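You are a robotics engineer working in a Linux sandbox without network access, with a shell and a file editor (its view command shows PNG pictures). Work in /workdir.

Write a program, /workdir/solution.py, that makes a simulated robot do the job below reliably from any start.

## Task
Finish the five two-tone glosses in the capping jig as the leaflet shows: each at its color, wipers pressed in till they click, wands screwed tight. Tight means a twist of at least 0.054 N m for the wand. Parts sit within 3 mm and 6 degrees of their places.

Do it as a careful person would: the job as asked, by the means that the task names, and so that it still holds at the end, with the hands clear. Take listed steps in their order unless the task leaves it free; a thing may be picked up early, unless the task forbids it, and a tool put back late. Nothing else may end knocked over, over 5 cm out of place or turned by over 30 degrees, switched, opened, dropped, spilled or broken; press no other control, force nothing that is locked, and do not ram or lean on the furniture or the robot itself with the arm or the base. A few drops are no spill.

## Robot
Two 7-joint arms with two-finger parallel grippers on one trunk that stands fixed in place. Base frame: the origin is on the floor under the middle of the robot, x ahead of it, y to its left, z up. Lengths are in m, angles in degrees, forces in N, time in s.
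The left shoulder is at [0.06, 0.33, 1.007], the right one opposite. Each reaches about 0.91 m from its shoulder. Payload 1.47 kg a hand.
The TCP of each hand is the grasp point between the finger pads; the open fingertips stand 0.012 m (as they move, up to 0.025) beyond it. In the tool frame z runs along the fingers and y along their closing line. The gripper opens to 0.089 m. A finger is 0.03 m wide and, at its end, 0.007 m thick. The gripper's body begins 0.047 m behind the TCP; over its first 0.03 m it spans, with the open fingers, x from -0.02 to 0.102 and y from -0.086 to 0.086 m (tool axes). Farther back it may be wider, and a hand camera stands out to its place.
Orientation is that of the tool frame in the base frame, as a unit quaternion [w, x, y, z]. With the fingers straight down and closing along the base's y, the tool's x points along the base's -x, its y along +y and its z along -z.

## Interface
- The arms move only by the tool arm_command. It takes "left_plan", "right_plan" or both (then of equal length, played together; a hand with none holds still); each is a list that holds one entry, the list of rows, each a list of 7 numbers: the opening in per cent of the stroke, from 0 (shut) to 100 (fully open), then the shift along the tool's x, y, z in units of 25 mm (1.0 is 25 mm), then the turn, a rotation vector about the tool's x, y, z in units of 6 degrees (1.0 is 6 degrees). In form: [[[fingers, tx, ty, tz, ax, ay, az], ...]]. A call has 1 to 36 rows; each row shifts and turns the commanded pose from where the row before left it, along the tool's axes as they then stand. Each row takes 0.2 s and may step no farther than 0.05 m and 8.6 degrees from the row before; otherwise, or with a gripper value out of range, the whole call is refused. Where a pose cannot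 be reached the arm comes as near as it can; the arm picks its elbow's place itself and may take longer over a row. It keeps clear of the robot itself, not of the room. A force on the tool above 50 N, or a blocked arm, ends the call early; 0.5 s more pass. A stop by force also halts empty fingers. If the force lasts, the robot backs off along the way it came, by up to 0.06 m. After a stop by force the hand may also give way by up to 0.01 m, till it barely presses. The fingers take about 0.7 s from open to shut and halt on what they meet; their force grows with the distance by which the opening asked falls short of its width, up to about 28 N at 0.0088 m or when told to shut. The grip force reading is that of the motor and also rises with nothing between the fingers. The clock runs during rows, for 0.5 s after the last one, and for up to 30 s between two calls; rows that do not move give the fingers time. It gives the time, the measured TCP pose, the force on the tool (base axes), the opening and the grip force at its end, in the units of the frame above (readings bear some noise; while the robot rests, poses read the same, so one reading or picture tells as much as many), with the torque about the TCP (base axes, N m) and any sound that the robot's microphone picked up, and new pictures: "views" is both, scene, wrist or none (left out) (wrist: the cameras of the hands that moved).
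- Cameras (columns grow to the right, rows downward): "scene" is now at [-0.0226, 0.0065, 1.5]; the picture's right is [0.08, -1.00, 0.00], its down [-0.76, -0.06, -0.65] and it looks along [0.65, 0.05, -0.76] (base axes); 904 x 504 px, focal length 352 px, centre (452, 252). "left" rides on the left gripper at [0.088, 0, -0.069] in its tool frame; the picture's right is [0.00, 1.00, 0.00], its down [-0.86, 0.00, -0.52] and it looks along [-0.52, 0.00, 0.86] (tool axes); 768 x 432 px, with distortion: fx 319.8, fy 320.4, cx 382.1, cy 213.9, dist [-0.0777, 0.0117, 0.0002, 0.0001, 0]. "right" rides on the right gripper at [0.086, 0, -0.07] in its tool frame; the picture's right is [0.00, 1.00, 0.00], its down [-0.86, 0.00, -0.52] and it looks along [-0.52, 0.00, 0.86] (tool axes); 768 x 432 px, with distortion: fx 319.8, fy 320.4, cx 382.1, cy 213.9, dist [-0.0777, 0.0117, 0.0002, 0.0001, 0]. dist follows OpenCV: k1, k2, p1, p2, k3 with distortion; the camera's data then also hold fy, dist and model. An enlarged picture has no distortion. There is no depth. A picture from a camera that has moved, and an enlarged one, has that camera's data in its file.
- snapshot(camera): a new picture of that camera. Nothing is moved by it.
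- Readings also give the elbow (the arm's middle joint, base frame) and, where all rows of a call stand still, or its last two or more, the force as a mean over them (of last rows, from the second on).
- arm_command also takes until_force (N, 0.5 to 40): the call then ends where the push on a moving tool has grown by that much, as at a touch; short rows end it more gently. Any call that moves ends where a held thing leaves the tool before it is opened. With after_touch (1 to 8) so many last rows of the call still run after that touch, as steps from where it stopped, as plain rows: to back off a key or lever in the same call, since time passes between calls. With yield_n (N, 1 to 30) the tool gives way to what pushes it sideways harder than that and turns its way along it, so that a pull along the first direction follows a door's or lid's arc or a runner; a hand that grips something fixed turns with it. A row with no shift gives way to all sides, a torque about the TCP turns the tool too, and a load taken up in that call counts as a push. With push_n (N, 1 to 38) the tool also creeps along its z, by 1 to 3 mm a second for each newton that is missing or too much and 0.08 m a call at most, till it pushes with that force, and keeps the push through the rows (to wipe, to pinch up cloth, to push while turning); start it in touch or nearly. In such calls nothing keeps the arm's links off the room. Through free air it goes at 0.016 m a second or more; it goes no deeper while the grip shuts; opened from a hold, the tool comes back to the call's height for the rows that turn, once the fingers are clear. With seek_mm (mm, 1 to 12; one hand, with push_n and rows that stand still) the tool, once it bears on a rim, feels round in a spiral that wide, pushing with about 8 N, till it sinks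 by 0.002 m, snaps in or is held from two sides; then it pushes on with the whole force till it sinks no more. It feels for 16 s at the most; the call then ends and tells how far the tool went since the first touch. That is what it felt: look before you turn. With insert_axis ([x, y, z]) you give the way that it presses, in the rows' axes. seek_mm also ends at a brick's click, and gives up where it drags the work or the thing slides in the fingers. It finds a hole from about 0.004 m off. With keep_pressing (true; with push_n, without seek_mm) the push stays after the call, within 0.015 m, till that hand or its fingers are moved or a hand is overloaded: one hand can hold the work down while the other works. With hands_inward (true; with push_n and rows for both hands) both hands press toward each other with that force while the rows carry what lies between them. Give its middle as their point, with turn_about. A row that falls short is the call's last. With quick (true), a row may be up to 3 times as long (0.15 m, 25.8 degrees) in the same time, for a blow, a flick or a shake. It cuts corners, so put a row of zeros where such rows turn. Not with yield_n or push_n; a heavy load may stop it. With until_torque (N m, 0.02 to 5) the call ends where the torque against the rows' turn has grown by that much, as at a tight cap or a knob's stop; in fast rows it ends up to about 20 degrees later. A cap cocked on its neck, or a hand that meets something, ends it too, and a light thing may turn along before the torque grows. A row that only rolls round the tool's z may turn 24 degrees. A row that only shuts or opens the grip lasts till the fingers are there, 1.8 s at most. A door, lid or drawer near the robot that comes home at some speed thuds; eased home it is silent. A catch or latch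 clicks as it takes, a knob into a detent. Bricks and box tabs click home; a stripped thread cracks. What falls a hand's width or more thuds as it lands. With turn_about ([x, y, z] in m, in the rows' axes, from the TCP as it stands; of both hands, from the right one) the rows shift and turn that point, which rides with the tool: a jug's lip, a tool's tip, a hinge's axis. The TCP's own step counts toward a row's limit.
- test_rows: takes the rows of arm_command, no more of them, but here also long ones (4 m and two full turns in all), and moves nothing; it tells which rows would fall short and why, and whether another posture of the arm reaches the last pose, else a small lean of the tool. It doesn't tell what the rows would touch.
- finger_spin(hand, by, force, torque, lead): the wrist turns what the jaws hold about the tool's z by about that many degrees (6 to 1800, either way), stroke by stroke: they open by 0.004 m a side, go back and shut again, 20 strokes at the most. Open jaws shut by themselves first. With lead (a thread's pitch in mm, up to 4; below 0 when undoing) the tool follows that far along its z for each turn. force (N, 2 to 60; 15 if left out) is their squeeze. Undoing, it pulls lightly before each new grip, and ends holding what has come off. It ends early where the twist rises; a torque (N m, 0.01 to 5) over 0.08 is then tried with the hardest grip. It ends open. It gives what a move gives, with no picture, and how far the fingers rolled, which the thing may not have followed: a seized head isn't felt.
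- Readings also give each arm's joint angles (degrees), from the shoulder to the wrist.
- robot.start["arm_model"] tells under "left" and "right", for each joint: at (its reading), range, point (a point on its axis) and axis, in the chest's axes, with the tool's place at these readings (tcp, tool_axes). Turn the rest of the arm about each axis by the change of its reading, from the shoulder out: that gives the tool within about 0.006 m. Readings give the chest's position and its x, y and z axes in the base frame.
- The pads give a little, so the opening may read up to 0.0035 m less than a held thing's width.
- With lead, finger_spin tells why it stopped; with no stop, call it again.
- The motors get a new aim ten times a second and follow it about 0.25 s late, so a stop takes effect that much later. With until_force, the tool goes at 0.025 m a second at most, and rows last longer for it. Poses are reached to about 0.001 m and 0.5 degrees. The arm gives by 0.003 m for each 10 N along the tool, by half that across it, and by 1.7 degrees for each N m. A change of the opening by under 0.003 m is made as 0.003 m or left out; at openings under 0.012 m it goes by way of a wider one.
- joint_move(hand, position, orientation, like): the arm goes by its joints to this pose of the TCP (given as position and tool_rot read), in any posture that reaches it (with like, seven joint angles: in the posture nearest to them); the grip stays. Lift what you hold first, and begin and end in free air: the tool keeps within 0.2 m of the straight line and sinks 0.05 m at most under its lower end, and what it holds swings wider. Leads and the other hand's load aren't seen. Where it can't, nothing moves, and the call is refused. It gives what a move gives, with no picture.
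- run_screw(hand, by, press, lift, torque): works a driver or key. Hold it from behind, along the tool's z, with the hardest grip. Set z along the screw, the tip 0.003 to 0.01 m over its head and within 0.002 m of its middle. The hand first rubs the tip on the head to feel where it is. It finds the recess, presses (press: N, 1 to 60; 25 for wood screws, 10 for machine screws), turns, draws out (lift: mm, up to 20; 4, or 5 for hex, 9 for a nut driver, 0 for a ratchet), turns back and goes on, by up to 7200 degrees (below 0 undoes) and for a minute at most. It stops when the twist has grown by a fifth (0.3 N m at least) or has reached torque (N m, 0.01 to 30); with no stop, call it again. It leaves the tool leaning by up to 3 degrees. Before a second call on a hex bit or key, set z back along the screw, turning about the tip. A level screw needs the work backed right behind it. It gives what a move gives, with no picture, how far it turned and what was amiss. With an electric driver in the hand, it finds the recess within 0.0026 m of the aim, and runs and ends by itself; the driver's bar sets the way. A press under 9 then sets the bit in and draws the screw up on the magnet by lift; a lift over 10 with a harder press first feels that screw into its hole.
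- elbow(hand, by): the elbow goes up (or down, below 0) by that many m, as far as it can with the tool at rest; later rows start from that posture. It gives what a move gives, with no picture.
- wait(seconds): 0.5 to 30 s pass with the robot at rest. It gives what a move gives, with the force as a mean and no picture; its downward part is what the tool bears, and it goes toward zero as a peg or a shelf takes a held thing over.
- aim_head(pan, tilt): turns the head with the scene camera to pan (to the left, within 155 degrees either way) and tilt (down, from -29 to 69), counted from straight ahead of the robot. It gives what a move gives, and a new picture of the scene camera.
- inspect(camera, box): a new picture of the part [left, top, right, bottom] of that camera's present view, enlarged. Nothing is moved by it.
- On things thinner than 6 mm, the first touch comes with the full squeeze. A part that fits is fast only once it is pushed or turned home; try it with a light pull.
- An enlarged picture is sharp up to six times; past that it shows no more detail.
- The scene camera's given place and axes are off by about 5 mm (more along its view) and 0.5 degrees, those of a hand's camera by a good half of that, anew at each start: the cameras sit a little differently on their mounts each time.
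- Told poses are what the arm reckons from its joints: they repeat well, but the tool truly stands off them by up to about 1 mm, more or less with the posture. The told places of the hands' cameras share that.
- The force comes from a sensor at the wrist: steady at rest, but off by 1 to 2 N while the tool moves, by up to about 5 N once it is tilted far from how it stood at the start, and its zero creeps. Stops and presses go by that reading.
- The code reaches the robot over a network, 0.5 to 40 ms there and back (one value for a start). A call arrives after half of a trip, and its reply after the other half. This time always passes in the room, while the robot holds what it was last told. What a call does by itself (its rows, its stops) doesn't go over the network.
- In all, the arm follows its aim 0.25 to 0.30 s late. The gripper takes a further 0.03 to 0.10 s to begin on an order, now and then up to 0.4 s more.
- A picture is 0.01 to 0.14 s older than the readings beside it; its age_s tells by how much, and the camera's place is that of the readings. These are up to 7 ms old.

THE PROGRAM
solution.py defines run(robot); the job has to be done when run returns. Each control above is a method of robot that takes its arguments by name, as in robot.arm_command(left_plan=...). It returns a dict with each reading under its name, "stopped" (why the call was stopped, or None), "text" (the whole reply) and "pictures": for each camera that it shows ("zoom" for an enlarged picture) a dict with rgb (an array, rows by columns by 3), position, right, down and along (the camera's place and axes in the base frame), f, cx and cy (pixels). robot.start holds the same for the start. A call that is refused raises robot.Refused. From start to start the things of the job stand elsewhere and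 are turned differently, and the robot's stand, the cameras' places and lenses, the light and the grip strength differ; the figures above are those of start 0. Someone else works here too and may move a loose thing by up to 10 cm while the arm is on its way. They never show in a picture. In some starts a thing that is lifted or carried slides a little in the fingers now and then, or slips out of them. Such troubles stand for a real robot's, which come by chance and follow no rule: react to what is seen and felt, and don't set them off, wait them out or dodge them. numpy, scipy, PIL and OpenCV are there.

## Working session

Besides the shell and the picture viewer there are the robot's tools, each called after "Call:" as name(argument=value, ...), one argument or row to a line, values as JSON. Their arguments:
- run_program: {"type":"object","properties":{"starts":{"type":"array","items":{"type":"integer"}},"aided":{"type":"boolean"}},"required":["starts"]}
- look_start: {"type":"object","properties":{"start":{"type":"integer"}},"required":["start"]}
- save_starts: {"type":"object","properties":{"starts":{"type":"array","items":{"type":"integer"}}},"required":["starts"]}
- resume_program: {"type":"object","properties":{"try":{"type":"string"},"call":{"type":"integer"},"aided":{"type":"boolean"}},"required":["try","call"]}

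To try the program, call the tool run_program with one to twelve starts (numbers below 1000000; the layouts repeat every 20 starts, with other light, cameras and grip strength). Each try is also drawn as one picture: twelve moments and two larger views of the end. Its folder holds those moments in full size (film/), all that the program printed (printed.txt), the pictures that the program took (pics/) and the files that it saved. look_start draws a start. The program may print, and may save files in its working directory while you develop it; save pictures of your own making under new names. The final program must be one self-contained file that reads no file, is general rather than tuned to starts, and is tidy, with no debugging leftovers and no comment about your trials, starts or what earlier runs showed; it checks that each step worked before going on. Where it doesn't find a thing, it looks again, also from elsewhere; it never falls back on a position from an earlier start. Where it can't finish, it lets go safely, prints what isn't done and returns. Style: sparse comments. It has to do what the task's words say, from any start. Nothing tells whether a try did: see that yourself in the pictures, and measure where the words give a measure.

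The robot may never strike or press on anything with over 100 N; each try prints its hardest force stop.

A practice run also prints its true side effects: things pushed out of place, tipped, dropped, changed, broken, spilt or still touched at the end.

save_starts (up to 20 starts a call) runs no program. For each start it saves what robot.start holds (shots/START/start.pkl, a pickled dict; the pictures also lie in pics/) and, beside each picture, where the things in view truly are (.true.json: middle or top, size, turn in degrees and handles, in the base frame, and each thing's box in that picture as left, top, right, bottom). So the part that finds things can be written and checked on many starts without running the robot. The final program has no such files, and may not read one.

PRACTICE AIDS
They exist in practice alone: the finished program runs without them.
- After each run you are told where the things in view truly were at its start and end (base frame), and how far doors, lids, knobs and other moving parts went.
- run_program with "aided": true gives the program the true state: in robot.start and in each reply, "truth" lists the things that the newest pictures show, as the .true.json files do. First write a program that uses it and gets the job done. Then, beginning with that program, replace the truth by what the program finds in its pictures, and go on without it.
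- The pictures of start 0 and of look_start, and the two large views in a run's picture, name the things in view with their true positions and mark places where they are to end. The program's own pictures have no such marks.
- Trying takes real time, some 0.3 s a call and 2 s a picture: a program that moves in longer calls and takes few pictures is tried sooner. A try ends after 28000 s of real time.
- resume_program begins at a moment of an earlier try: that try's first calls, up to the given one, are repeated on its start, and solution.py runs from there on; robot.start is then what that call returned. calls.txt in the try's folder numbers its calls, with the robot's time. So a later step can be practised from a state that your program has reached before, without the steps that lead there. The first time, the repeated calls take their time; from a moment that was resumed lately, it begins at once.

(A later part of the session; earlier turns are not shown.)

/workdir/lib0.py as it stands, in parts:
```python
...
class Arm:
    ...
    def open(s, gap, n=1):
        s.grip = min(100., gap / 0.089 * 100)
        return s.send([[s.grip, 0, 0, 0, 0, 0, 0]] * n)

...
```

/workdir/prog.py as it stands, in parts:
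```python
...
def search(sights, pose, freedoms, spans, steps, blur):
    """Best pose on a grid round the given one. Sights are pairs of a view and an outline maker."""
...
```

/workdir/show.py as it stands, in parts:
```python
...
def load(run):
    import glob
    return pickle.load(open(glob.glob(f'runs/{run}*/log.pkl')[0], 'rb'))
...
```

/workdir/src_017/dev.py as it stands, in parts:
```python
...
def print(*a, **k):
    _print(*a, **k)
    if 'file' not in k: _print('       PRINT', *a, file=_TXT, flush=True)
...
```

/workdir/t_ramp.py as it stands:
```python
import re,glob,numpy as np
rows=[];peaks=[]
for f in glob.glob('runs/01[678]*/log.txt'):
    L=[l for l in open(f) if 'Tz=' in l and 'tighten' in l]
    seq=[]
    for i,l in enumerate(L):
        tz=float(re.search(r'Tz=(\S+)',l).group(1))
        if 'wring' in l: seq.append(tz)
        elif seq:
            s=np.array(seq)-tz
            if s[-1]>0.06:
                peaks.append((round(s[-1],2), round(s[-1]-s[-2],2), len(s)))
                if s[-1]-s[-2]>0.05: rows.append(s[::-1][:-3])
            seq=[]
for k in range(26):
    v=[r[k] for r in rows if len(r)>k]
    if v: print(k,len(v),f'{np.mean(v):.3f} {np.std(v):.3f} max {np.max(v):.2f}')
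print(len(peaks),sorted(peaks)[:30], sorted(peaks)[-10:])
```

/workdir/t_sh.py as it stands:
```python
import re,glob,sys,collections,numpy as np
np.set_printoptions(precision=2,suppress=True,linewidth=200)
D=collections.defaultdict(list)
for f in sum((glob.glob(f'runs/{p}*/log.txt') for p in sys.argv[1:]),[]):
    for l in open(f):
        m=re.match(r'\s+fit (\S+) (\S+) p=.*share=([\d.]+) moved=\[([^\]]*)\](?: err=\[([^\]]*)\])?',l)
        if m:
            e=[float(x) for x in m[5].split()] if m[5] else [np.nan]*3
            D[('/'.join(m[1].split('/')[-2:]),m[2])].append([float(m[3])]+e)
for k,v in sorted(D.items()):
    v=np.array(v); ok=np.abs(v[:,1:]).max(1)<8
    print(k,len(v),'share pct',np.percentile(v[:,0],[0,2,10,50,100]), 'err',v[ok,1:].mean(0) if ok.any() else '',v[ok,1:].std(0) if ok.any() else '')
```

Call:
run_program(
  starts=[112,113,119,106,108,114,110,111,115,116,117,118],
)

```text
start 112: the program ran to its end; ended at 1004 s after 625 calls; force stops 0; side effects: none; picture: runs/019_start112/film.png
truly, at the start (base frame, m): glitter gloss barrel middle [0.658, 0.394, 0.799], turned -89.0 degrees; glitter gloss barrel middle [0.672, 0.303, 0.799], turned -85.0 degrees; glitter gloss barrel middle [0.643, 0.484, 0.799], turned -81.0 degrees; glitter gloss barrel middle [0.641, 0.344, 0.799], turned -77.0 degrees; glitter gloss barrel middle [0.627, 0.435, 0.799], turned -73.0 degrees; wiper middle [0.619, -0.121, 0.772], turned -95.0 degrees; wand middle [0.698, -0.128, 0.809], turned -95.0 degrees; wiper middle [0.615, -0.167, 0.772], turned -95.0 degrees; wand middle [0.695, -0.173, 0.809], turned -95.0 degrees; wiper middle [0.611, -0.213, 0.772], turned -95.0 degrees; wand middle [0.691, -0.219, 0.809], turned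 -95.0 degrees; wiper middle [0.607, -0.259, 0.772], turned -95.0 degrees; wand middle [0.687, -0.265, 0.809], turned -95.0 degrees; wiper middle [0.604, -0.305, 0.772], turned -95.0 degrees; wand middle [0.683, -0.311, 0.809], turned -95.0 degrees; capping leaflet middle [0.637, 0.759, 0.893], turned -90.0 degrees
truly, at the end (base frame, m): glitter gloss barrel middle [0.725, 0.2, 0.805], turned -92.0 degrees; glitter gloss barrel middle [0.725, 0.15, 0.805], turned -91.0 degrees; glitter gloss barrel middle [0.725, 0.1, 0.805], turned -91.0 degrees; glitter gloss barrel middle [0.725, 0.05, 0.805], turned -92.0 degrees; glitter gloss barrel middle [0.725, 0.0, 0.805], turned -92.0 degrees; wiper middle [0.725, 0.2, 0.835], turned -70.0 degrees; wand middle [0.725, 0.2, 0.825], turned 113.0 degrees; wiper middle [0.725, 0.15, 0.835], turned -70.0 degrees; wand middle [0.725, 0.15, 0.825], turned 107.0 degrees; wiper middle [0.725, 0.1, 0.835], turned -75.0 degrees; wand middle [0.725, 0.1, 0.825], turned 107.0 degrees; wiper middle [0.725, 0.05, 0.835], turned -80.0 degrees; wand middle [0.725, 0.05, 0.825], turned 107.0 degrees; wiper middle [0.725, 0.0, 0.835], turned -80.0 degrees; wand middle [0.725, 0.0, 0.825], turned 108.0 degrees; filled tube tray middle [0.646, 0.392, 0.766], turned -81.0 degrees
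real 1728 cpu 36

start 113: the program ran to its end; ended at 1012 s after 656 calls; force stops 0; side effects: none; picture: runs/019_start113/film.png
truly, at the start (base frame, m): glitter gloss barrel middle [0.705, 0.347, 0.799], turned -95.0 degrees; glitter gloss barrel middle [0.71, 0.255, 0.799], turned -91.0 degrees; glitter gloss barrel middle [0.699, 0.439, 0.799], turned -87.0 degrees; glitter gloss barrel middle [0.683, 0.3, 0.799], turned -83.0 degrees; glitter gloss barrel middle [0.678, 0.391, 0.799], turned -79.0 degrees; wiper middle [0.638, -0.169, 0.772], turned -87.0 degrees; wand middle [0.717, -0.165, 0.809], turned -87.0 degrees; wiper middle [0.64, -0.215, 0.772], turned -87.0 degrees; wand middle [0.72, -0.211, 0.809], turned -87.0 degrees; wiper middle [0.642, -0.261, 0.772], turned -87.0 degrees; wand middle [0.722, -0.257, 0.809], turned -87.0 degrees; wiper middle [0.644, -0.307, 0.772], turned -87.0 degrees; wand middle [0.724, -0.303, 0.809], turned -87.0 degrees; wand middle [0.726, -0.349, 0.809], turned -87.0 degrees; capping leaflet middle [0.664, 0.71, 0.893], turned -89.0 degrees
truly, at the end (base frame, m): glitter gloss barrel middle [0.725, 0.15, 0.805], turned -91.0 degrees; glitter gloss barrel middle [0.725, 0.1, 0.805], turned -91.0 degrees; glitter gloss barrel middle [0.725, 0.05, 0.805], turned -91.0 degrees; glitter gloss barrel middle [0.725, 0.0, 0.805], turned -92.0 degrees; glitter gloss barrel middle [0.725, -0.05, 0.805], turned -91.0 degrees; wiper middle [0.725, 0.15, 0.835], turned -59.0 degrees; wand middle [0.725, 0.15, 0.825], turned 113.0 degrees; wiper middle [0.725, 0.1, 0.835], turned -72.0 degrees; wand middle [0.725, 0.1, 0.825], turned 114.0 degrees; wiper middle [0.725, 0.05, 0.835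], turned -67.0 degrees; wand middle [0.725, 0.05, 0.825], turned 114.0 degrees; wiper middle [0.725, 0.0, 0.835], turned -65.0 degrees; wand middle [0.725, 0.0, 0.825], turned 115.0 degrees; wiper middle [0.725, -0.05, 0.835], turned -58.0 degrees; wand middle [0.725, -0.05, 0.825], turned 116.0 degrees
real 1766 cpu 35

start 119: the program ran to its end; ended at 974 s after 612 calls; force stops 0; side effects: none; picture: runs/019_start119/film.png
truly, at the start (base frame, m): glitter gloss barrel middle [0.717, 0.286, 0.799], turned -94.0 degrees; glitter gloss barrel middle [0.723, 0.195, 0.799], turned -90.0 degrees; glitter gloss barrel middle [0.711, 0.378, 0.799], turned -86.0 degrees; glitter gloss barrel middle [0.696, 0.239, 0.799], turned -82.0 degrees; glitter gloss barrel middle [0.69, 0.331, 0.799], turned -78.0 degrees; wiper middle [0.601, -0.183, 0.772], turned -91.0 degrees; wand middle [0.681, -0.184, 0.809], turned -91.0 degrees; wiper middle [0.6, -0.229, 0.772], turned -91.0 degrees; wand middle [0.68, -0.23, 0.809], turned -91.0 degrees; wiper middle [0.599, -0.275, 0.772], turned -91.0 degrees; wand middle [0.679, -0.276, 0.809], turned -91.0 degrees; wiper middle [0.599, -0.321, 0.772], turned -91.0 degrees; wand middle [0.679, -0.322, 0.809], turned -91.0 degrees; wiper middle [0.598, -0.367, 0.772], turned -91.0 degrees; wand middle [0.678, -0.368, 0.809], turned -91.0 degrees; capping leaflet middle [0.642, 0.654, 0.893], turned -89.0 degrees
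truly, at the end (base frame, m): glitter gloss barrel middle [0.725, 0.1, 0.805], turned -92.0 degrees; glitter gloss barrel middle [0.725, 0.05, 0.805], turned -92.0 degrees; glitter gloss barrel middle [0.725, 0.0, 0.805], turned -92.0 degrees; glitter gloss barrel middle [0.725, -0.05, 0.805], turned -92.0 degrees; glitter gloss barrel middle [0.725, -0.1, 0.805], turned -92.0 degrees; wiper middle [0.725, 0.1, 0.835], turned -79.0 degrees; wand middle [0.725, 0.1, 0.825], turned 107.0 degrees; wiper middle [0.725, 0.05, 0.835], turned -82.0 degrees; wand middle [0.725, 0.05, 0.825], turned 107.0 degrees; wiper middle [0.725, 0.0, 0.835], turned -79.0 degrees; wand middle [0.725, 0.0, 0.825], turned 108.0 degrees; wiper middle [0.725, -0.05, 0.835], turned -73.0 degrees; wand middle [0.725, -0.05, 0.825], turned 109.0 degrees; wiper middle [0.725, -0.1, 0.835], turned -66.0 degrees; wand middle [0.725, -0.1, 0.825], turned 110.0 degrees; wand tray middle [0.645, -0.276, 0.787], turned -91.0 degrees
real 1733 cpu 37

start 106: the program ran to its end; ended at 951 s after 589 calls; force stops 0; side effects: none; picture: runs/019_start106/film.png
truly, at the start (base frame, m): glitter gloss barrel middle [0.548, 0.441, 0.799], turned -108.0 degrees; glitter gloss barrel middle [0.532, 0.35, 0.799], turned -104.0 degrees; glitter gloss barrel middle [0.564, 0.532, 0.799], turned -100.0 degrees; glitter gloss barrel middle [0.516, 0.4, 0.799], turned -96.0 degrees; glitter gloss barrel middle [0.532, 0.49, 0.799], turned -92.0 degrees; wiper middle [0.531, -0.068, 0.772], turned -90.0 degrees; wand middle [0.611, -0.069, 0.809], turned -90.0 degrees; wiper middle [0.531, -0.114, 0.772], turned -90.0 degrees; wand middle [0.611, -0.115, 0.809], turned -90.0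 degrees; wiper middle [0.531, -0.16, 0.772], turned -90.0 degrees; wand middle [0.611, -0.161, 0.809], turned -90.0 degrees; wiper middle [0.53, -0.206, 0.772], turned -90.0 degrees; wand middle [0.61, -0.207, 0.809], turned -90.0 degrees; wiper middle [0.53, -0.252, 0.772], turned -90.0 degrees; wand middle [0.61, -0.253, 0.809], turned -90.0 degrees; capping jig middle [0.625, 0.15, 0.777], turned -90.0 degrees
truly, at the end (base frame, m): glitter gloss barrel middle [0.625, 0.25, 0.805], turned -92.0 degrees; glitter gloss barrel middle [0.625, 0.2, 0.805], turned -92.0 degrees; glitter gloss barrel middle [0.625, 0.15, 0.805], turned -92.0 degrees; glitter gloss barrel middle [0.625, 0.1, 0.805], turned -92.0 degrees; glitter gloss barrel middle [0.625, 0.05, 0.805], turned -92.0 degrees; wiper middle [0.625, 0.25, 0.835], turned -58.0 degrees; wand middle [0.625, 0.25, 0.825], turned 116.0 degrees; wiper middle [0.625, 0.2, 0.835], turned -66.0 degrees; wand middle [0.625, 0.2, 0.825], turned 109.0 degrees; wiper middle [0.625, 0.15, 0.835], turned -69.0 degrees; wand middle [0.625, 0.15, 0.825], turned 111.0 degrees; wiper middle [0.625, 0.1, 0.835], turned -73.0 degrees; wand middle [0.625, 0.1, 0.825], turned 112.0 degrees; wiper middle [0.625, 0.05, 0.835], turned -77.0 degrees; wand middle [0.625, 0.05, 0.825], turned 113.0 degrees; filled tube tray middle [0.536, 0.443, 0.766], turned -100.0 degrees
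real 1689 cpu 37

start 108: the program ran to its end; ended at 931 s after 562 calls; force stops 0; side effects: none; picture: runs/019_start108/film.png
truly, at the start (base frame, m): glitter gloss barrel middle [0.495, 0.343, 0.799], turned -99.0 degrees; glitter gloss barrel middle [0.494, 0.251, 0.799], turned -95.0 degrees; glitter gloss barrel middle [0.496, 0.435, 0.799], turned -91.0 degrees; glitter gloss barrel middle [0.471, 0.297, 0.799], turned -87.0 degrees; glitter gloss barrel middle [0.472, 0.389, 0.799], turned -83.0 degrees; wiper middle [0.497, -0.144, 0.772], turned -107.0 degrees; wand middle [0.574, -0.167, 0.809], turned -107.0 degrees; wiper middle [0.484, -0.188, 0.772], turned -107.0 degrees; wand middle [0.56, -0.211, 0.809], turned -107.0 degrees; wiper middle [0.471, -0.232, 0.772], turned -107.0 degrees; wand middle [0.547, -0.255, 0.809], turned -107.0 degrees; wiper middle [0.457, -0.276, 0.772], turned -107.0 degrees; wand middle [0.534, -0.299, 0.809], turned -107.0 degrees; wiper middle [0.444, -0.32, 0.772], turned -107.0 degrees; wand middle [0.52, -0.343, 0.809], turned -107.0 degrees; wand tray middle [0.514, -0.245, 0.787], turned -107.0 degrees
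truly, at the end (base frame, m): glitter gloss barrel middle [0.575, 0.15, 0.805], turned -92.0 degrees; glitter gloss barrel middle [0.575, 0.1, 0.805], turned -92.0 degrees; glitter gloss barrel middle [0.575, 0.05, 0.805], turned -92.0 degrees; glitter gloss barrel middle [0.575, 0.0, 0.805], turned -92.0 degrees; glitter gloss barrel middle [0.575, -0.05, 0.805], turned -92.0 degrees; wiper middle [0.575, 0.15, 0.835], turned -92.0 degrees; wand middle [0.575, 0.15, 0.825], turned 96.0 degrees; wiper middle [0.575, 0.1, 0.835], turned -87.0 degrees; wand middle [0.575, 0.1, 0.825], turned 94.0 degrees; wiper middle [0.575, 0.05, 0.835], turned -80.0 degrees; wand middle [0.575, 0.05, 0.825], turned 99.0 degrees; wiper middle [0.575, 0.0, 0.835], turned -74.0 degrees; wand middle [0.575, 0.0, 0.825], turned 100.0 degrees; wiper middle [0.575, -0.05, 0.835], turned -81.0 degrees; wand middle [0.575, -0.05, 0.825], turned 102.0 degrees; filled tube tray middle [0.483, 0.343, 0.766], turned -91.0 degrees
real 1639 cpu 35

start 114: the program ran to its end; ended at 1005 s after 603 calls; force stops 0; side effects: none; picture: runs/019_start114/film.png
truly, at the start (base frame, m): glitter gloss barrel middle [0.631, 0.391, 0.799], turned -85.0 degrees; glitter gloss barrel middle [0.652, 0.302, 0.799], turned -81.0 degrees; glitter gloss barrel middle [0.61, 0.481, 0.799], turned -77.0 degrees; glitter gloss barrel middle [0.618, 0.341, 0.799], turned -73.0 degrees; glitter gloss barrel middle [0.597, 0.43, 0.799], turned -69.0 degrees; wiper middle [0.574, -0.115, 0.772], turned -82.0 degrees; wand middle [0.653, -0.104, 0.809], turned -82.0 degrees; wiper middle [0.58, -0.16, 0.772], turned -82.0 degrees; wand middle [0.659, -0.15, 0.809], turned -82.0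 degrees; wiper middle [0.586, -0.206, 0.772], turned -82.0 degrees; wand middle [0.665, -0.195, 0.809], turned -82.0 degrees; wiper middle [0.592, -0.251, 0.772], turned -82.0 degrees; wand middle [0.672, -0.241, 0.809], turned -82.0 degrees; wiper middle [0.598, -0.297, 0.772], turned -82.0 degrees; wand middle [0.678, -0.286, 0.809], turned -82.0 degrees; filled tube tray middle [0.619, 0.388, 0.766], turned -77.0 degrees
truly, at the end (base frame, m): glitter gloss barrel middle [0.675, 0.2, 0.805], turned -92.0 degrees; glitter gloss barrel middle [0.675, 0.15, 0.805], turned -92.0 degrees; glitter gloss barrel middle [0.675, 0.1, 0.805], turned -92.0 degrees; glitter gloss barrel middle [0.675, 0.05, 0.805], turned -92.0 degrees; glitter gloss barrel middle [0.675, 0.0, 0.805], turned -92.0 degrees; wiper middle [0.675, 0.2, 0.835], turned -49.0 degrees; wand middle [0.675, 0.2, 0.825], turned 119.0 degrees; wiper middle [0.675, 0.15, 0.835], turned -72.0 degrees; wand middle [0.675, 0.15, 0.825], turned 117.0 degrees; wiper middle [0.675, 0.1, 0.835], turned -67.0 degrees; wand middle [0.675, 0.1, 0.825], turned 118.0 degrees; wiper middle [0.675, 0.05, 0.835], turned -61.0 degrees; wand middle [0.675, 0.05, 0.825], turned 119.0 degrees; wiper middle [0.675, 0.0, 0.835], turned -58.0 degrees; wand middle [0.675, 0.0, 0.825], turned 120.0 degrees; filled tube tray middle [0.619, 0.388, 0.766], turned -77.0 degrees
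real 1771 cpu 38

start 110: the program ran to its end; ended at 917 s after 550 calls; force stops 0; side effects: none; picture: runs/019_start110/film.png
truly, at the start (base frame, m): glitter gloss barrel middle [0.619, 0.39, 0.799], turned -95.0 degrees; glitter gloss barrel middle [0.624, 0.298, 0.799], turned -91.0 degrees; glitter gloss barrel middle [0.615, 0.482, 0.799], turned -87.0 degrees; glitter gloss barrel middle [0.598, 0.343, 0.799], turned -83.0 degrees; glitter gloss barrel middle [0.593, 0.434, 0.799], turned -79.0 degrees; wiper middle [0.53, -0.108, 0.772], turned -101.0 degrees; wand middle [0.609, -0.123, 0.809], turned -101.0 degrees; wiper middle [0.522, -0.153, 0.772], turned -101.0 degrees; wand middle [0.6, -0.168, 0.809], turned -101.0 degrees; wiper middle [0.513, -0.199, 0.772], turned -101.0 degrees; wand middle [0.592, -0.214, 0.809], turned -101.0 degrees; wiper middle [0.504, -0.244, 0.772], turned -101.0 degrees; wand middle [0.583, -0.259, 0.809], turned -101.0 degrees; wiper middle [0.496, -0.289, 0.772], turned -101.0 degrees; wand middle [0.574, -0.304, 0.809], turned -101.0 degrees; capping leaflet middle [0.538, 0.771, 0.893], turned -89.0 degrees
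truly, at the end (base frame, m): glitter gloss barrel middle [0.625, 0.2, 0.805], turned -92.0 degrees; glitter gloss barrel middle [0.625, 0.15, 0.805], turned -92.0 degrees; glitter gloss barrel middle [0.625, 0.1, 0.805], turned -92.0 degrees; glitter gloss barrel middle [0.625, 0.05, 0.805], turned -92.0 degrees; glitter gloss barrel middle [0.625, 0.0, 0.805], turned -92.0 degrees; wiper middle [0.625, 0.2, 0.835], turned -85.0 degrees; wand middle [0.625, 0.2, 0.825], turned 99.0 degrees; wiper middle [0.625, 0.15, 0.835], turned -76.0 degrees; wand middle [0.625, 0.15, 0.825], turned 101.0 degrees; wiper middle [0.625, 0.1, 0.835], turned -71.0 degrees; wand middle [0.625, 0.1, 0.825], turned 102.0 degrees; wiper middle [0.625, 0.05, 0.835], turned -78.0 degrees; wand middle [0.625, 0.05, 0.825], turned 103.0 degrees; wiper middle [0.625, 0.0, 0.835], turned -81.0 degrees; wand middle [0.625, 0.0, 0.825], turned 108.0 degrees; wand tray middle [0.557, -0.206, 0.787], turned -101.0 degrees
real 1624 cpu 35

start 111: the program ran to its end; ended at 913 s after 563 calls; force stops 0; side effects: none; picture: runs/019_start111/film.png
truly, at the start (base frame, m): glitter gloss barrel middle [0.585, 0.338, 0.799], turned -106.0 degrees; glitter gloss barrel middle [0.572, 0.247, 0.799], turned -102.0 degrees; glitter gloss barrel middle [0.598, 0.429, 0.799], turned -98.0 degrees; glitter gloss barrel middle [0.555, 0.296, 0.799], turned -94.0 degrees; glitter gloss barrel middle [0.568, 0.387, 0.799], turned -90.0 degrees; wiper middle [0.491, -0.17, 0.772], turned -82.0 degrees; wand middle [0.57, -0.158, 0.809], turned -82.0 degrees; wiper middle [0.498, -0.216, 0.772], turned -82.0 degrees; wand middle [0.577, -0.204, 0.809], turned -82.0 degrees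; wiper middle [0.504, -0.261, 0.772], turned -82.0 degrees; wand middle [0.584, -0.249, 0.809], turned -82.0 degrees; wiper middle [0.511, -0.307, 0.772], turned -82.0 degrees; wand middle [0.59, -0.295, 0.809], turned -82.0 degrees; wiper middle [0.518, -0.352, 0.772], turned -82.0 degrees; wand middle [0.597, -0.34, 0.809], turned -82.0 degrees; capping jig middle [0.625, 0.05, 0.777], turned -90.0 degrees
truly, at the end (base frame, m): glitter gloss barrel middle [0.625, 0.15, 0.805], turned -92.0 degrees; glitter gloss barrel middle [0.625, 0.1, 0.805], turned -92.0 degrees; glitter gloss barrel middle [0.625, 0.05, 0.805], turned -92.0 degrees; glitter gloss barrel middle [0.625, 0.0, 0.805], turned -92.0 degrees; glitter gloss barrel middle [0.625, -0.05, 0.805], turned -92.0 degrees; wiper middle [0.625, 0.15, 0.835], turned -72.0 degrees; wand middle [0.625, 0.15, 0.825], turned 118.0 degrees; wiper middle [0.625, 0.1, 0.835], turned -67.0 degrees; wand middle [0.625, 0.1, 0.825], turned 120.0 degrees; wiper middle [0.625, 0.05, 0.835], turned -59.0 degrees; wand middle [0.625, 0.05, 0.825], turned 121.0 degrees; wiper middle [0.625, 0.0, 0.835], turned -52.0 degrees; wand middle [0.625, 0.0, 0.825], turned 123.0 degrees; wiper middle [0.625, -0.05, 0.835], turned -43.0 degrees; wand middle [0.625, -0.05, 0.825], turned 124.0 degrees; wand tray middle [0.549, -0.254, 0.787], turned -82.0 degrees
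real 1673 cpu 35

start 115: the program ran to its end; ended at 947 s after 601 calls; force stops 0; side effects: none; picture: runs/019_start115/film.png
truly, at the start (base frame, m): glitter gloss barrel middle [0.53, 0.239, 0.799], turned -110.0 degrees; glitter gloss barrel middle [0.511, 0.149, 0.799], turned -106.0 degrees; glitter gloss barrel middle [0.548, 0.329, 0.799], turned -102.0 degrees; glitter gloss barrel middle [0.497, 0.199, 0.799], turned -98.0 degrees; glitter gloss barrel middle [0.516, 0.289, 0.799], turned -94.0 degrees; wiper middle [0.493, -0.252, 0.772], turned -106.0 degrees; wand middle [0.57, -0.275, 0.809], turned -106.0 degrees; wiper middle [0.48, -0.296, 0.772], turned -106.0 degrees; wand middle [0.557, -0.319, 0.809], turned -106.0 degrees; wiper middle [0.467, -0.341, 0.772], turned -106.0 degrees; wand middle [0.544, -0.363, 0.809], turned -106.0 degrees; wiper middle [0.454, -0.385, 0.772], turned -106.0 degrees; wand middle [0.531, -0.407, 0.809], turned -106.0 degrees; wiper middle [0.441, -0.429, 0.772], turned -106.0 degrees; wand middle [0.518, -0.451, 0.809], turned -106.0 degrees; wand tray middle [0.51, -0.353, 0.787], turned -106.0 degrees
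truly, at the end (base frame, m): glitter gloss barrel middle [0.575, 0.05, 0.805], turned -92.0 degrees; glitter gloss barrel middle [0.575, 0.0, 0.805], turned -92.0 degrees; glitter gloss barrel middle [0.575, -0.05, 0.805], turned -91.0 degrees; glitter gloss barrel middle [0.575, -0.1, 0.805], turned -92.0 degrees; glitter gloss barrel middle [0.575, -0.15, 0.805], turned -92.0 degrees; wiper middle [0.575, 0.05, 0.835], turned -75.0 degrees; wand middle [0.575, 0.05, 0.825], turned 102.0 degrees; wiper middle [0.575, 0.0, 0.835], turned -76.0 degrees; wand middle [0.575, 0.0, 0.825], turned 103.0 degrees; wiper middle [0.575, -0.05, 0.835], turned -80.0 degrees; wand middle [0.575, -0.05, 0.825], turned 105.0 degrees; wiper middle [0.575, -0.1, 0.835], turned -81.0 degrees; wand middle [0.575, -0.1, 0.825], turned 105.0 degrees; wiper middle [0.575, -0.15, 0.835], turned -80.0 degrees; wand middle [0.575, -0.15, 0.825], turned 106.0 degrees; wand tray middle [0.51, -0.354, 0.787], turned -106.0 degrees
real 1636 cpu 35

start 116: the program ran to its end; ended at 944 s after 588 calls; force stops 0; side effects: none; picture: runs/019_start116/film.png
truly, at the start (base frame, m): glitter gloss barrel middle [0.644, 0.279, 0.799], turned -99.0 degrees; glitter gloss barrel middle [0.643, 0.187, 0.799], turned -95.0 degrees; glitter gloss barrel middle [0.645, 0.371, 0.799], turned -91.0 degrees; glitter gloss barrel middle [0.62, 0.233, 0.799], turned -87.0 degrees; glitter gloss barrel middle [0.621, 0.325, 0.799], turned -83.0 degrees; wiper middle [0.576, -0.198, 0.772], turned -92.0 degrees; wand middle [0.656, -0.2, 0.809], turned -92.0 degrees; wiper middle [0.574, -0.244, 0.772], turned -92.0 degrees; wand middle [0.654, -0.246, 0.809], turned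 -92.0 degrees; wiper middle [0.573, -0.29, 0.772], turned -92.0 degrees; wand middle [0.653, -0.292, 0.809], turned -92.0 degrees; wiper middle [0.572, -0.336, 0.772], turned -92.0 degrees; wand middle [0.651, -0.338, 0.809], turned -92.0 degrees; wiper middle [0.57, -0.382, 0.772], turned -92.0 degrees; wand middle [0.65, -0.384, 0.809], turned -92.0 degrees; capping jig middle [0.675, 0.0, 0.777], turned -90.0 degrees
truly, at the end (base frame, m): glitter gloss barrel middle [0.675, 0.1, 0.805], turned -92.0 degrees; glitter gloss barrel middle [0.675, 0.05, 0.805], turned -92.0 degrees; glitter gloss barrel middle [0.675, 0.0, 0.805], turned -92.0 degrees; glitter gloss barrel middle [0.675, -0.05, 0.805], turned -92.0 degrees; glitter gloss barrel middle [0.675, -0.1, 0.805], turned -92.0 degrees; wiper middle [0.675, 0.1, 0.835], turned -75.0 degrees; wand middle [0.675, 0.1, 0.825], turned 110.0 degrees; wiper middle [0.675, 0.05, 0.835], turned -82.0 degrees; wand middle [0.675, 0.05, 0.825], turned 110.0 degrees; wiper middle [0.675, 0.0, 0.835], turned -88.0 degrees; wand middle [0.675, 0.0, 0.825], turned 111.0 degrees; wiper middle [0.675, -0.05, 0.835], turned -86.0 degrees; wand middle [0.675, -0.05, 0.825], turned 112.0 degrees; wiper middle [0.675, -0.1, 0.835], turned -51.0 degrees; wand middle [0.675, -0.1, 0.825], turned 113.0 degrees; wand tray middle [0.618, -0.293, 0.787], turned -91.0 degrees
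real 1630 cpu 34

start 117: the program ran to its end; ended at 936 s after 583 calls; force stops 0; side effects: none; picture: runs/019_start117/film.png
truly, at the start (base frame, m): glitter gloss barrel middle [0.525, 0.231, 0.799], turned -99.0 degrees; glitter gloss barrel middle [0.523, 0.139, 0.799], turned -95.0 degrees; glitter gloss barrel middle [0.527, 0.323, 0.799], turned -91.0 degrees; glitter gloss barrel middle [0.5, 0.185, 0.799], turned -87.0 degrees; glitter gloss barrel middle [0.502, 0.277, 0.799], turned -83.0 degrees; wiper middle [0.44, -0.258, 0.772], turned -79.0 degrees; wand middle [0.519, -0.243, 0.809], turned -79.0 degrees; wiper middle [0.449, -0.303, 0.772], turned -79.0 degrees; wand middle [0.527, -0.288, 0.809], turned -79.0 degrees; wiper middle [0.457, -0.348, 0.772], turned -79.0 degrees; wand middle [0.536, -0.333, 0.809], turned -79.0 degrees; wiper middle [0.466, -0.393, 0.772], turned -79.0 degrees; wand middle [0.544, -0.379, 0.809], turned -79.0 degrees; wiper middle [0.474, -0.438, 0.772], turned -79.0 degrees; wand middle [0.553, -0.424, 0.809], turned -79.0 degrees; capping jig middle [0.575, -0.05, 0.777], turned -90.0 degrees
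truly, at the end (base frame, m): glitter gloss barrel middle [0.575, 0.05, 0.805], turned -92.0 degrees; glitter gloss barrel middle [0.575, 0.0, 0.805], turned -92.0 degrees; glitter gloss barrel middle [0.575, -0.05, 0.805], turned -92.0 degrees; glitter gloss barrel middle [0.575, -0.1, 0.805], turned -92.0 degrees; glitter gloss barrel middle [0.575, -0.15, 0.805], turned -92.0 degrees; wiper middle [0.575, 0.05, 0.835], turned -55.0 degrees; wand middle [0.575, 0.05, 0.825], turned 124.0 degrees; wiper middle [0.575, 0.0, 0.835], turned -46.0 degrees; wand middle [0.575, 0.0, 0.825], turned 126.0 degrees; wiper middle [0.575, -0.05, 0.835], turned -44.0 degrees; wand middle [0.575, -0.05, 0.825], turned 128.0 degrees; wiper middle [0.575, -0.1, 0.835], turned -50.0 degrees; wand middle [0.575, -0.1, 0.825], turned 128.0 degrees; wiper middle [0.575, -0.15, 0.835], turned -56.0 degrees; wand middle [0.575, -0.15, 0.825], turned 129.0 degrees; wand tray middle [0.501, -0.34, 0.787], turned -79.0 degrees
real 1582 cpu 36

start 118: the program ran to its end; ended at 891 s after 568 calls; force stops 0; side effects: none; picture: runs/019_start118/film.png
truly, at the start (base frame, m): glitter gloss barrel middle [0.532, 0.297, 0.799], turned -92.0 degrees; glitter gloss barrel middle [0.542, 0.206, 0.799], turned -88.0 degrees; glitter gloss barrel middle [0.522, 0.388, 0.799], turned -84.0 degrees; glitter gloss barrel middle [0.513, 0.249, 0.799], turned -80.0 degrees; glitter gloss barrel middle [0.503, 0.34, 0.799], turned -76.0 degrees; wiper middle [0.502, -0.188, 0.772], turned -92.0 degrees; wand middle [0.582, -0.191, 0.809], turned -92.0 degrees; wiper middle [0.5, -0.234, 0.772], turned -92.0 degrees; wand middle [0.58, -0.237, 0.809], turned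 -92.0 degrees; wiper middle [0.499, -0.28, 0.772], turned -92.0 degrees; wand middle [0.579, -0.282, 0.809], turned -92.0 degrees; wiper middle [0.497, -0.326, 0.772], turned -92.0 degrees; wand middle [0.577, -0.328, 0.809], turned -92.0 degrees; wiper middle [0.496, -0.372, 0.772], turned -92.0 degrees; wand middle [0.576, -0.374, 0.809], turned -92.0 degrees; filled tube tray middle [0.52, 0.296, 0.766], turned -84.0 degrees
truly, at the end (base frame, m): glitter gloss barrel middle [0.575, 0.1, 0.805], turned -92.0 degrees; glitter gloss barrel middle [0.575, 0.05, 0.805], turned -92.0 degrees; glitter gloss barrel middle [0.575, 0.0, 0.805], turned -92.0 degrees; glitter gloss barrel middle [0.575, -0.05, 0.805], turned -92.0 degrees; glitter gloss barrel middle [0.575, -0.1, 0.805], turned -92.0 degrees; wiper middle [0.575, 0.1, 0.835], turned -69.0 degrees; wand middle [0.575, 0.1, 0.825], turned 111.0 degrees; wiper middle [0.575, 0.05, 0.835], turned -75.0 degrees; wand middle [0.575, 0.05, 0.825], turned 113.0 degrees; wiper middle [0.575, 0.0, 0.835], turned -73.0 degrees; wand middle [0.575, 0.0, 0.825], turned 113.0 degrees; wiper middle [0.575, -0.05, 0.835], turned -68.0 degrees; wand middle [0.575, -0.05, 0.825], turned 114.0 degrees; wiper middle [0.575, -0.1, 0.835], turned -62.0 degrees; wand middle [0.575, -0.1, 0.825], turned 115.0 degrees; filled tube tray middle [0.52, 0.296, 0.766], turned -84.0 degrees
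real 1544 cpu 35
```

```bash
cd /workdir; sed -i 's/01\[678\]/019/' t_ramp.py; python3 t_ramp.py | tail -1 | sed 's/np.float64//g'; python3 t_sh.py 019; cat runs/019*/printed.txt | grep -v "^real"; grep -h "HELD" runs/019*/log.txt runs/018*/log.txt | python3 -c "
import sys,re,numpy as np
for l in sys.stdin:
    m=re.search(r'HELD (\w+).*change=\[([^\]]*)\] turn=\[([^\]]*)\] share=(\S+)',l)
    c=np.array(m.group(2).split(),float);t=np.array(m.group(3).split(),float)
    if np.abs(c).max()>1.8 or np.abs(t).max()>5.5 or float(m.group(4))<0.6: print(l.strip())
"
```

```text
62 [((0.09), (0.02), 28), ((0.1), (0.01), 4), ((0.11), (0.01), 30), ((0.11), (0.01), 36), ((0.11), (0.02), 13), ((0.11), (0.02), 24), ((0.11), (0.03), 31), ((0.12), (0.02), 24), ((0.12), (0.02), 29), ((0.12), (0.03), 35), ((0.13), (0.02), 30), ((0.13), (0.03), 7), ((0.13), (0.03), 24), ((0.13), (0.03), 27), ((0.14), (0.03), 5), ((0.14), (0.04), 22), ((0.14), (0.04), 29), ((0.14), (0.05), 29), ((0.15), (0.06), 30), ((0.16), (0.06), 22), ((0.16), (0.06), 26), ((0.16), (0.06), 29), ((0.16), (0.06), 31), ((0.16), (0.06), 35), ((0.16), (0.07), 7), ((0.16), (0.07), 31), ((0.17), (0.05), 26), ((0.17), (0.05), 28), ((0.17), (0.07), 8), ((0.17), (0.08), 28)] [((0.21), (0.11), 30), ((0.22), (0.11), 22), ((0.22), (0.11), 25), ((0.23), (0.12), 26), ((0.23), (0.12), 32), ((0.23), (0.13), 31), ((0.23), (0.13), 32), ((0.24), (0.14), 21), ((0.24), (0.14), 40), ((0.24), (0.15), 36)]
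('aim/fit_held', 'barrel_outline') 67 share pct [0.6  0.62 0.75 0.83 0.93] err  
('aim/fit_held', 'held_wiper_outline') 60 share pct [0.84 0.86 0.88 0.93 0.99] err  
('aim/fit_held', 'wand_outline') 60 share pct [0.75 0.77 0.79 0.86 0.95] err  
('aim/fit_jig', 'jig_outline') 67 share pct [0.46 0.57 0.63 0.75 0.92] err  
('aim/locate', 'flange_outline') 60 share pct [0.62 0.67 0.74 0.83 1.  ] err  
('aim/locate', 'neck_outline') 60 share pct [0.47 0.5  0.58 0.65 0.81] err  
('bring_in_right_hand/fit_jig', 'jig_outline') 12 share pct [0.6  0.6  0.61 0.67 0.71] err  
('calibrate/calibrate', '<lambda>') 24 share pct [0.9  0.91 0.97 0.99 0.99] err  
('find_jig/fit_jig', 'jig_outline') 12 share pct [0.98 0.98 0.98 0.99 1.  ] err  
('find_parts/locate', 'barrel_outline') 60 share pct [0.64 0.68 0.71 0.79 0.88] err  
('find_parts/locate', 'flange_outline') 68 share pct [0.51 0.51 0.6  0.79 0.99] err  
('find_parts/locate', 'wand_outline') 60 share pct [0.6  0.65 0.69 0.78 0.9 ] err  
('read_jig/fit_jig', 'jig_outline') 12 share pct [0.95 0.95 0.97 0.98 1.  ] err  
('sight/locate', 'barrel_outline') 72 share pct [0.74 0.75 0.77 0.84 0.9 ] err  
('sight/locate', 'flange_outline') 60 share pct [0.88 0.89 0.9  0.97 1.  ] err  
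('sight/locate', 'wand_outline') 120 share pct [0.72 0.82 0.85 0.93 0.99] err  
HELD barrel was=[ -0.6   0.  -12.6] change=[-0.8  0.   3. ] turn=[-0.   0.4  0. ] share=0.93
HELD barrel was=[  0.4   0.  -12.2] change=[-1.   0.1  4.5] turn=[-0.   0.5  0. ] share=0.92
HELD barrel was=[  4.1   0.  -11.7] change=[-4.8  0.1  9.3] turn=[0. 3. 0.] share=0.84
HELD barrel was=[  1.2   0.  -11.7] change=[-1.4 -0.   4.1] turn=[-0.   0.7 -0. ] share=0.86
HELD barrel was=[  3.2   0.  -10.9] change=[-1.1  0.   3.3] turn=[0.  0.1 0. ] share=0.86
HELD wiper was=[-3.5  0.  18. ] change=[-2.  -0.  -1.4] turn=[-2.8  1.8 -1.3] share=0.84
HELD wiper was=[-3.5  0.  18.1] change=[-1.8 -0.  -2.4] turn=[-0.4  7.  -0.2] share=0.89
HELD barrel was=[  0.5   0.  -12. ] change=[-2.3  0.   0.9] turn=[0.  0.6 0. ] share=0.86
HELD barrel was=[  2.    0.  -11.7] change=[-1.2  0.   7.6] turn=[-0.  0. -0.] share=0.92
HELD barrel was=[  1.1   0.  -12.8] change=[-1.5  0.   2.9] turn=[0.  0.5 0. ] share=0.89
HELD wiper was=[-4.1  0.  17.8] change=[ 0.2 -0.  -3.4] turn=[0.4 0.7 0.2] share=0.96
HELD wand was=[ 2.9  0.  -3.9] change=[ 1.1  0.  -3.3] turn=[ 0.  -1.3  0. ] share=0.88
HELD barrel was=[  9.7   0.  -10. ] change=[-2.2 -0.   2.5] turn=[-0.   0.7 -0. ] share=0.66
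```

```bash
cd /workdir && for r in runs/019*; do echo $r $(grep -c "HELD barrel" $r/log.txt); done; grep -n "HELD barrel" runs/019*/log.txt | awk -F'change=' '{split($2,a,"]"); gsub(/\[/,"",a[1]); split(a[1],b," "); if (b[3]>2) print}' | cut -c1-160
```

```text
runs/019_start106 6
runs/019_start108 5
runs/019_start110 5
runs/019_start111 5
runs/019_start112 5
runs/019_start113 5
runs/019_start114 7
runs/019_start115 6
runs/019_start116 5
runs/019_start117 7
runs/019_start118 5
runs/019_start119 6
runs/019_start108/log.txt:110:       HELD barrel was=[ -0.6   0.  -12.6] change=[-0.8  0.   3. ] turn=[-0.   0.4  0. ] share=0.93
runs/019_start108/log.txt:142:       HELD barrel was=[  0.4   0.  -12.2] change=[-1.   0.1  4.5] turn=[-0.   0.5  0. ] share=0.92
runs/019_start112/log.txt:70:       HELD barrel was=[  4.1   0.  -11.7] change=[-4.8  0.1  9.3] turn=[0. 3. 0.] share=0.84
runs/019_start112/log.txt:90:       HELD barrel was=[  1.2   0.  -11.7] change=[-1.4 -0.   4.1] turn=[-0.   0.7 -0. ] share=0.86
runs/019_start116/log.txt:142:       HELD barrel was=[  3.2   0.  -10.9] change=[-1.1  0.   3.3] turn=[0.  0.1 0. ] share=0.86
```

```bash
cd /workdir && sed -n 55,78p runs/019_start112/log.txt | cut -c1-200 | tr -s ' '; echo; grep -n "HELD barrel" runs/019_start114/log.txt runs/019_start117/log.txt | cut -c1-170
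```

```text
 36 t=61 l insert/move n=11 {'until_force': 4} p=[725.7 150. 829.5] h=0.1 l=5.0 gap=24.1 gf=22.2 F=[-0.3, -0.3, 2.0] Tz=0.01 
 37 t=62 l insert/open_to n=1 p=[725.7 150. 828.3] h=0.1 l=5.0 gap=31.4 gf=0.1 F=[0.1, -0.4, 0.1] Tz=0.01 
 38 t=65 l fetch_barrel/sight/travel/move n=14 p=[642.6 344.8 877.7] h=12.7 l=0.0 gap=31.4 gf=0.1 F=[0.0, 0.1, 0.0] Tz=0.0 
 39 inspect fetch_barrel/sight {'camera': 'left', 'box': [220, 123, 536, 301]}
 fit fetch_barrel/sight/locate barrel_outline p=[642.1 344.5 835.5] yaw=13.0 tilt=0.0 share=0.81 moved=[ 0.3 -0. 0. ] 
 HUE fetch_barrel 172 0.62
 40 t=67 l fetch_barrel/grip/reach_round/move n=3 p=[640.9 344.6 875. ] h=12.6 l=12.8 gap=31.4 gf=0.1 F=[0.1, -0.2, 0.2] Tz=0.0 
 41 t=68 l grip/reach_round/home_in/move n=2 p=[639.4 344.2 865.5] h=13.3 l=13.3 gap=31.4 gf=0.0 F=[0.3, -0.1, 0.5] Tz=0.0 
 42 t=70 l fetch_barrel/grip/reach_round/move n=10 {'until_force': 4} p=[640.9 344.1 823.2] h=13.3 l=13.3 gap=31.4 gf=0.0 F=[0.1, -0.1, 0.4] Tz=0.01 
 43 t=71 l fetch_barrel/grip/close_on/open_to n=1 p=[640.9 344. 823.2] h=13.2 l=13.3 gap=24.1 gf=21.8 F=[0.2, -0.3, 0.3] Tz=0.01 
 44 t=73 l fetch_barrel/grip/move n=4 p=[640.6 343.7 835.2] h=13.2 l=13.3 gap=24.1 gf=22.0 F=[0.5, -0.2, -0.2] Tz=0.01 
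 45 t=77 l insert/travel/move n=18 p=[725.3 49.8 876.6] h=0.1 l=13.6 gap=24.1 gf=22.1 F=[0.1, -0.2, -0.1] Tz=0.0 
 46 t=78 l insert/move n=5 {'until_force': 4} p=[725.4 49.6 865. ] h=0.1 l=13.6 gap=24.1 gf=21.7 F=[0.2, -0.2, 0.0] Tz=0.0 
 47 inspect insert/aim {'camera': 'left', 'box': [133, 153, 621, 428]}
 fit insert/aim/fit_held barrel_outline p=[724.2 49.5 867.2] yaw=-0.0 tilt=3.3 share=0.84 moved=[0. 0. 0.] 
 HELD barrel was=[ 4.1 0. -11.7] change=[-4.8 0.1 9.3] turn=[0. 3. 0.] share=0.84
 fit insert/aim/fit_jig jig_outline p=[725.5 99.7 793.7] yaw=-0.1 tilt=0.0 share=0.72 moved=[-0.2 0.3 0.2] 
 48 t=81 l insert/move n=3 p=[727.2 49.6 874.8] h=-0.0 l=10.4 gap=24.1 gf=21.8 F=[0.2, -0.3, -0.2] Tz=0.0 
 49 t=82 l insert/home_in/move n=2 p=[726. 49.4 870.1] h=-0.0 l=10.3 gap=24.1 gf=21.9 F=[0.3, -0.6, 0.2] Tz=0.01 
 50 t=83 l insert/home_in/move n=2 p=[726. 49.7 866.2] h=0.1 l=10.4 gap=24.1 gf=21.8 F=[0.1, -0.4, -0.1] Tz=0.01 
 51 t=86 l insert/move n=11 {'until_force': 4} p=[726.1 49.9 838.3] h=0.1 l=10.4 gap=24.1 gf=21.8 F=[0.6, -0.4, 0.4] Tz=0.0 stopped in row 11 (left hand): the force on the tool changed by as much as
 52 t=87 l insert/open_to n=1 p=[726. 49.9 838.3] h=0.1 l=10.4 gap=31.4 gf=0.1 F=[0.4, -0.3, 0.1] Tz=0.0 
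 53 t=91 l fetch_barrel/sight/travel/move n=18 p=[658.1 393.5 877.3] h=1.0 l=0.1 gap=31.4 gf=0.0 F=[0.0, 0.1, 0.2] Tz=0.0 
 54 inspect fetch_barrel/sight {'camera': 'left', 'box': [218, 121, 535, 300]}

runs/019_start114/log.txt:50:       HELD barrel was=[ -0.6   0.  -12.1] change=[-0.1  0.1  0.2] turn=[0.  0.4 0. ] share=0.82
runs/019_start114/log.txt:70:       HELD barrel was=[  0.6   0.  -12.5] change=[-0.6  0.   0. ] turn=[-0.   0.2 -0. ] share=0.88
runs/019_start114/log.txt:90:       HELD barrel was=[  0.1   0.  -12.8] change=[-0.6  0.1  0.2] turn=[-0.   0.3 -0. ] share=0.88
runs/019_start114/log.txt:110:       HELD barrel was=[  2.5   0.  -12.7] change=[-0.1  0.1  0.1] turn=[0.  0.2 0. ] share=0.82
runs/019_start114/log.txt:120:       HELD barrel was=[  2.5   0.1 -12.5] change=[-0. -0.  0.] turn=[0.  0.1 0. ] share=0.81
runs/019_start114/log.txt:130:       HELD barrel was=[  2.4   0.1 -12.5] change=[-0.1 -0.   0.1] turn=[0.  0.1 0. ] share=0.86
runs/019_start114/log.txt:162:       HELD barrel was=[  0.1   0.  -12.6] change=[-0.5 -0.   0.3] turn=[-0.   0.5 -0. ] share=0.91
runs/019_start117/log.txt:50:       HELD barrel was=[  0.2   0.  -12.2] change=[-1.3  0.1  0.9] turn=[0.  0.7 0. ] share=0.82
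runs/019_start117/log.txt:70:       HELD barrel was=[  0.5   0.  -12. ] change=[-2.3  0.   0.9] turn=[0.  0.6 0. ] share=0.86
runs/019_start117/log.txt:90:       HELD barrel was=[ -1.    0.  -11.9] change=[-1.2  0.   1.3] turn=[0.  0.7 0. ] share=0.82
runs/019_start117/log.txt:100:       HELD barrel was=[ -2.2   0.  -10.6] change=[ 0.1  0.  -0. ] turn=[-0.  0.  0.] share=0.81
runs/019_start117/log.txt:120:       HELD barrel was=[  4.    0.  -12.2] change=[-1.   0.1  0.5] turn=[0.  0.3 0. ] share=0.75
runs/019_start117/log.txt:152:       HELD barrel was=[  0.    0.  -12.6] change=[-1.1 -0.   0.8] turn=[0.  0.6 0. ] share=0.86
runs/019_start117/log.txt:162:       HELD barrel was=[ -1.   -0.  -11.8] change=[ 0.1 -0.  -0.1] turn=[ 0. -0. -0.] share=0.88
```

```bash
cd /workdir && cat > t_slide.py <<'E'
import sys,re,glob,numpy as np
n=0
for f in sorted(glob.glob(sys.argv[1]+'/log.txt')):
    out=[];gf=[]
    first=False
    for l in open(f):
        if 'grip/close_on' in l: first=True; gf.append(float(re.search(r'gf=(\S+)',l).group(1)))
        m=re.search(r'HELD (\w+).*change=\[([^\]]*)\] turn=\[([^\]]*)\] share=(\S+)',l)
        if m and first:
            first=False
            c=np.array(m.group(2).split(),float);t=np.array(m.group(3).split(),float)
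            if c[2]>1.8 or abs(c[0])>2.5: out.append(f'{m.group(1)}({c[0]},{c[2]},{t[1]})')
    n+=1
    if out: print(f.split('/')[1],f'gf={np.median(gf):.0f}',*out)
print(n,'runs')
E
python3 t_slide.py 'runs/01[5-9]*'; sed -n 110,135p runs/019_start114/log.txt | cut -c1-170 | tr -s ' '
```

```text
016_start32 gf=28 barrel(-1.6,3.0,0.7)
017_start42 gf=28 barrel(-1.7,2.3,0.7) barrel(-2.1,5.6,0.5) barrel(-2.0,5.9,2.0)
017_start45 gf=26 barrel(-0.7,3.1,0.4)
017_start46 gf=28 barrel(-0.4,2.8,0.4)
017_start49 gf=28 barrel(-1.5,4.7,0.8)
017_start52 gf=28 barrel(-2.1,4.9,0.7)
017_start59 gf=25 wand(-0.3,2.2,-0.7)
018_start52 gf=28 barrel(-1.2,7.6,0.0) barrel(-1.5,2.9,0.5)
018_start79 gf=28 barrel(-2.2,2.5,0.7)
019_start108 gf=28 barrel(-0.8,3.0,0.4) barrel(-1.0,4.5,0.5)
019_start112 gf=22 barrel(-4.8,9.3,3.0) barrel(-1.4,4.1,0.7)
019_start116 gf=24 barrel(-1.1,3.3,0.1)
50 runs
 HELD barrel was=[ 2.5 0. -12.7] change=[-0.1 0.1 0.1] turn=[0. 0.2 0. ] share=0.82
 fit insert/aim/fit_jig jig_outline p=[675.2 100.9 792.8] yaw=0.0 tilt=0.0 share=0.73 moved=[ 0.1 0.5 -0.3] 
 78 t=133 l insert/move n=3 p=[675.2 0.5 862.8] h=0.0 l=7.5 gap=23.9 gf=28.0 F=[-0.2, -0.3, 0.1] Tz=0.02 
 79 t=134 l insert/home_in/move n=2 p=[673.4 0.9 858.4] h=-0.0 l=7.5 gap=23.9 gf=28.0 F=[0.0, -0.3, 0.0] Tz=0.01 
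 80 t=135 l insert/home_in/move n=2 p=[673.8 1. 854.5] h=-0.0 l=7.2 gap=23.9 gf=28.0 F=[-0.2, -0.3, 0.0] Tz=0.02 
 81 t=137 l insert/move n=11 {'until_force': 4} p=[674.1 1. 834.3] h=0.1 l=7.0 gap=23.9 gf=27.6 F=[2.1, -1.4, -1.1] Tz=0.04 stopped in row 8 (left hand): the force on
 82 t=138 l insert/move n=4 p=[672.8 1.2 865.1] h=-0.3 l=7.0 gap=23.9 gf=27.4 F=[-0.2, -0.3, -0.1] Tz=0.01 
 83 t=140 l insert/move n=3 {'until_force': 4} p=[673.5 0.5 865.2] h=-0.3 l=7.1 gap=23.9 gf=27.9 F=[-0.1, -0.3, -0.2] Tz=0.01 
 84 inspect insert/aim {'camera': 'left', 'box': [125, 137, 637, 425]}
 fit insert/aim/fit_held barrel_outline p=[674.3 0.4 877.9] yaw=-0.2 tilt=0.1 share=0.81 moved=[-0. 0. 0.] 
 HELD barrel was=[ 2.5 0.1 -12.5] change=[-0. -0. 0.] turn=[0. 0.1 0. ] share=0.81
 fit insert/aim/fit_jig jig_outline p=[675.2 101. 792.8] yaw=0.1 tilt=0.0 share=0.75 moved=[-0.7 0.6 -1.3] 
 85 t=142 l insert/move n=3 p=[672.6 1.1 863.5] h=-0.0 l=7.5 gap=23.9 gf=28.0 F=[-0.2, -0.3, 0.0] Tz=0.01 
 86 t=143 l insert/home_in/move n=2 p=[674.2 1. 858.3] h=0.1 l=7.1 gap=23.9 gf=27.7 F=[-0.2, -0.3, 0.0] Tz=0.02 
 87 t=144 l insert/home_in/move n=2 p=[673.5 0.6 854.3] h=-0.5 l=6.8 gap=23.9 gf=27.6 F=[-0.2, -0.3, 0.0] Tz=0.01 
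 88 t=146 l insert/move n=11 {'until_force': 4} p=[674.1 0.8 844.6] h=-0.3 l=7.1 gap=23.9 gf=27.4 F=[1.5, -1.0, -0.7] Tz=0.04 stopped in row 5 (left hand): the force o
 89 t=147 l insert/move n=3 p=[671.8 1.9 864.9] h=-0.4 l=6.9 gap=23.9 gf=28.0 F=[-0.2, -0.2, -0.4] Tz=0.01 
 90 t=148 l insert/move n=3 {'until_force': 4} p=[674.7 -0.4 863.5] h=0.2 l=7.3 gap=23.9 gf=27.8 F=[-0.3, -0.2, -0.1] Tz=0.01 
 91 inspect insert/aim {'camera': 'left', 'box': [127, 140, 634, 425]}
 fit insert/aim/fit_held barrel_outline p=[675.4 -0.4 876.1] yaw=0.3 tilt=0.4 share=0.86 moved=[0. 0. 0.] 
 HELD barrel was=[ 2.4 0.1 -12.5] change=[-0.1 -0. 0.1] turn=[0. 0.1 0. ] share=0.86
 fit insert/aim/fit_jig jig_outline p=[675.1 100.6 792.8] yaw=0.0 tilt=0.0 share=0.73 moved=[-0. -0.6 0.7] 
 92 t=151 l insert/move n=3 p=[674.7 -0.4 863.5] h=0.2 l=7.3 gap=23.9 gf=28.1 F=[-0.2, -0.2, -0.2] Tz=0.01 
 93 t=152 l insert/home_in/move n=2 p=[674.1 0.3 858. ] h=0.2 l=7.3 gap=23.9 gf=27.7 F=[-0.1, -0.2, 0.1] Tz=0.01 
 94 t=153 l insert/home_in/move n=2 p=[674. 0.1 855.3] h=-0.4 l=7.0 gap=23.9 gf=28.2 F=[0.0, -0.2, 0.0] Tz=0.01 
 95 t=156 l insert/move n=11 {'until_force': 4} p=[674.2 0.4 827.2] h=-0.4 l=7.0 gap=23.9 gf=28.0 F=[0.0, 0.3, 2.6] Tz=0.02 
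```

```bash
cd /workdir && cat > t_moved.py <<'E'
import sys,re,glob,json,numpy as np
for f in sorted(glob.glob(sys.argv[1]+'/log.txt')):
    n=int(re.search(r'start(\d+)',f).group(1))%20
    th=[t for g in glob.glob(f'shots/{n}/pics/*.true.json') for t in json.load(open(g))['things']]
    out=[]
    for l in open(f):
        m=re.search(r'fit (fetch|fetch_barrel|next_part/move_aside)\S*/sight/locate (\w+) p=\[([^\]]*)\]',l)
        if m:
            key={'barrel_outline':'barrel','flange_outline':'wiper','wand_outline':'wand'}[m.group(2)]
            p=np.array(m.group(3).split(),float)[:2]
            d=min([np.linalg.norm(np.array(t['centre'][:2])*1000-p) for t in th if t['name'].endswith(key)] or [0])
            if d>2.5: out.append(f'{key} {d:.1f}')
    if out: print(f.split('/')[1],out)
E
python3 t_moved.py 'runs/01[6-9]*'
```

```text
016_start36 ['barrel 3.7']
016_start53 ['barrel 2.9']
017_start46 ['barrel 2.6']
018_start72 ['barrel 3.0']
018_start93 ['barrel 2.7']
019_start112 ['barrel 2.9']
```

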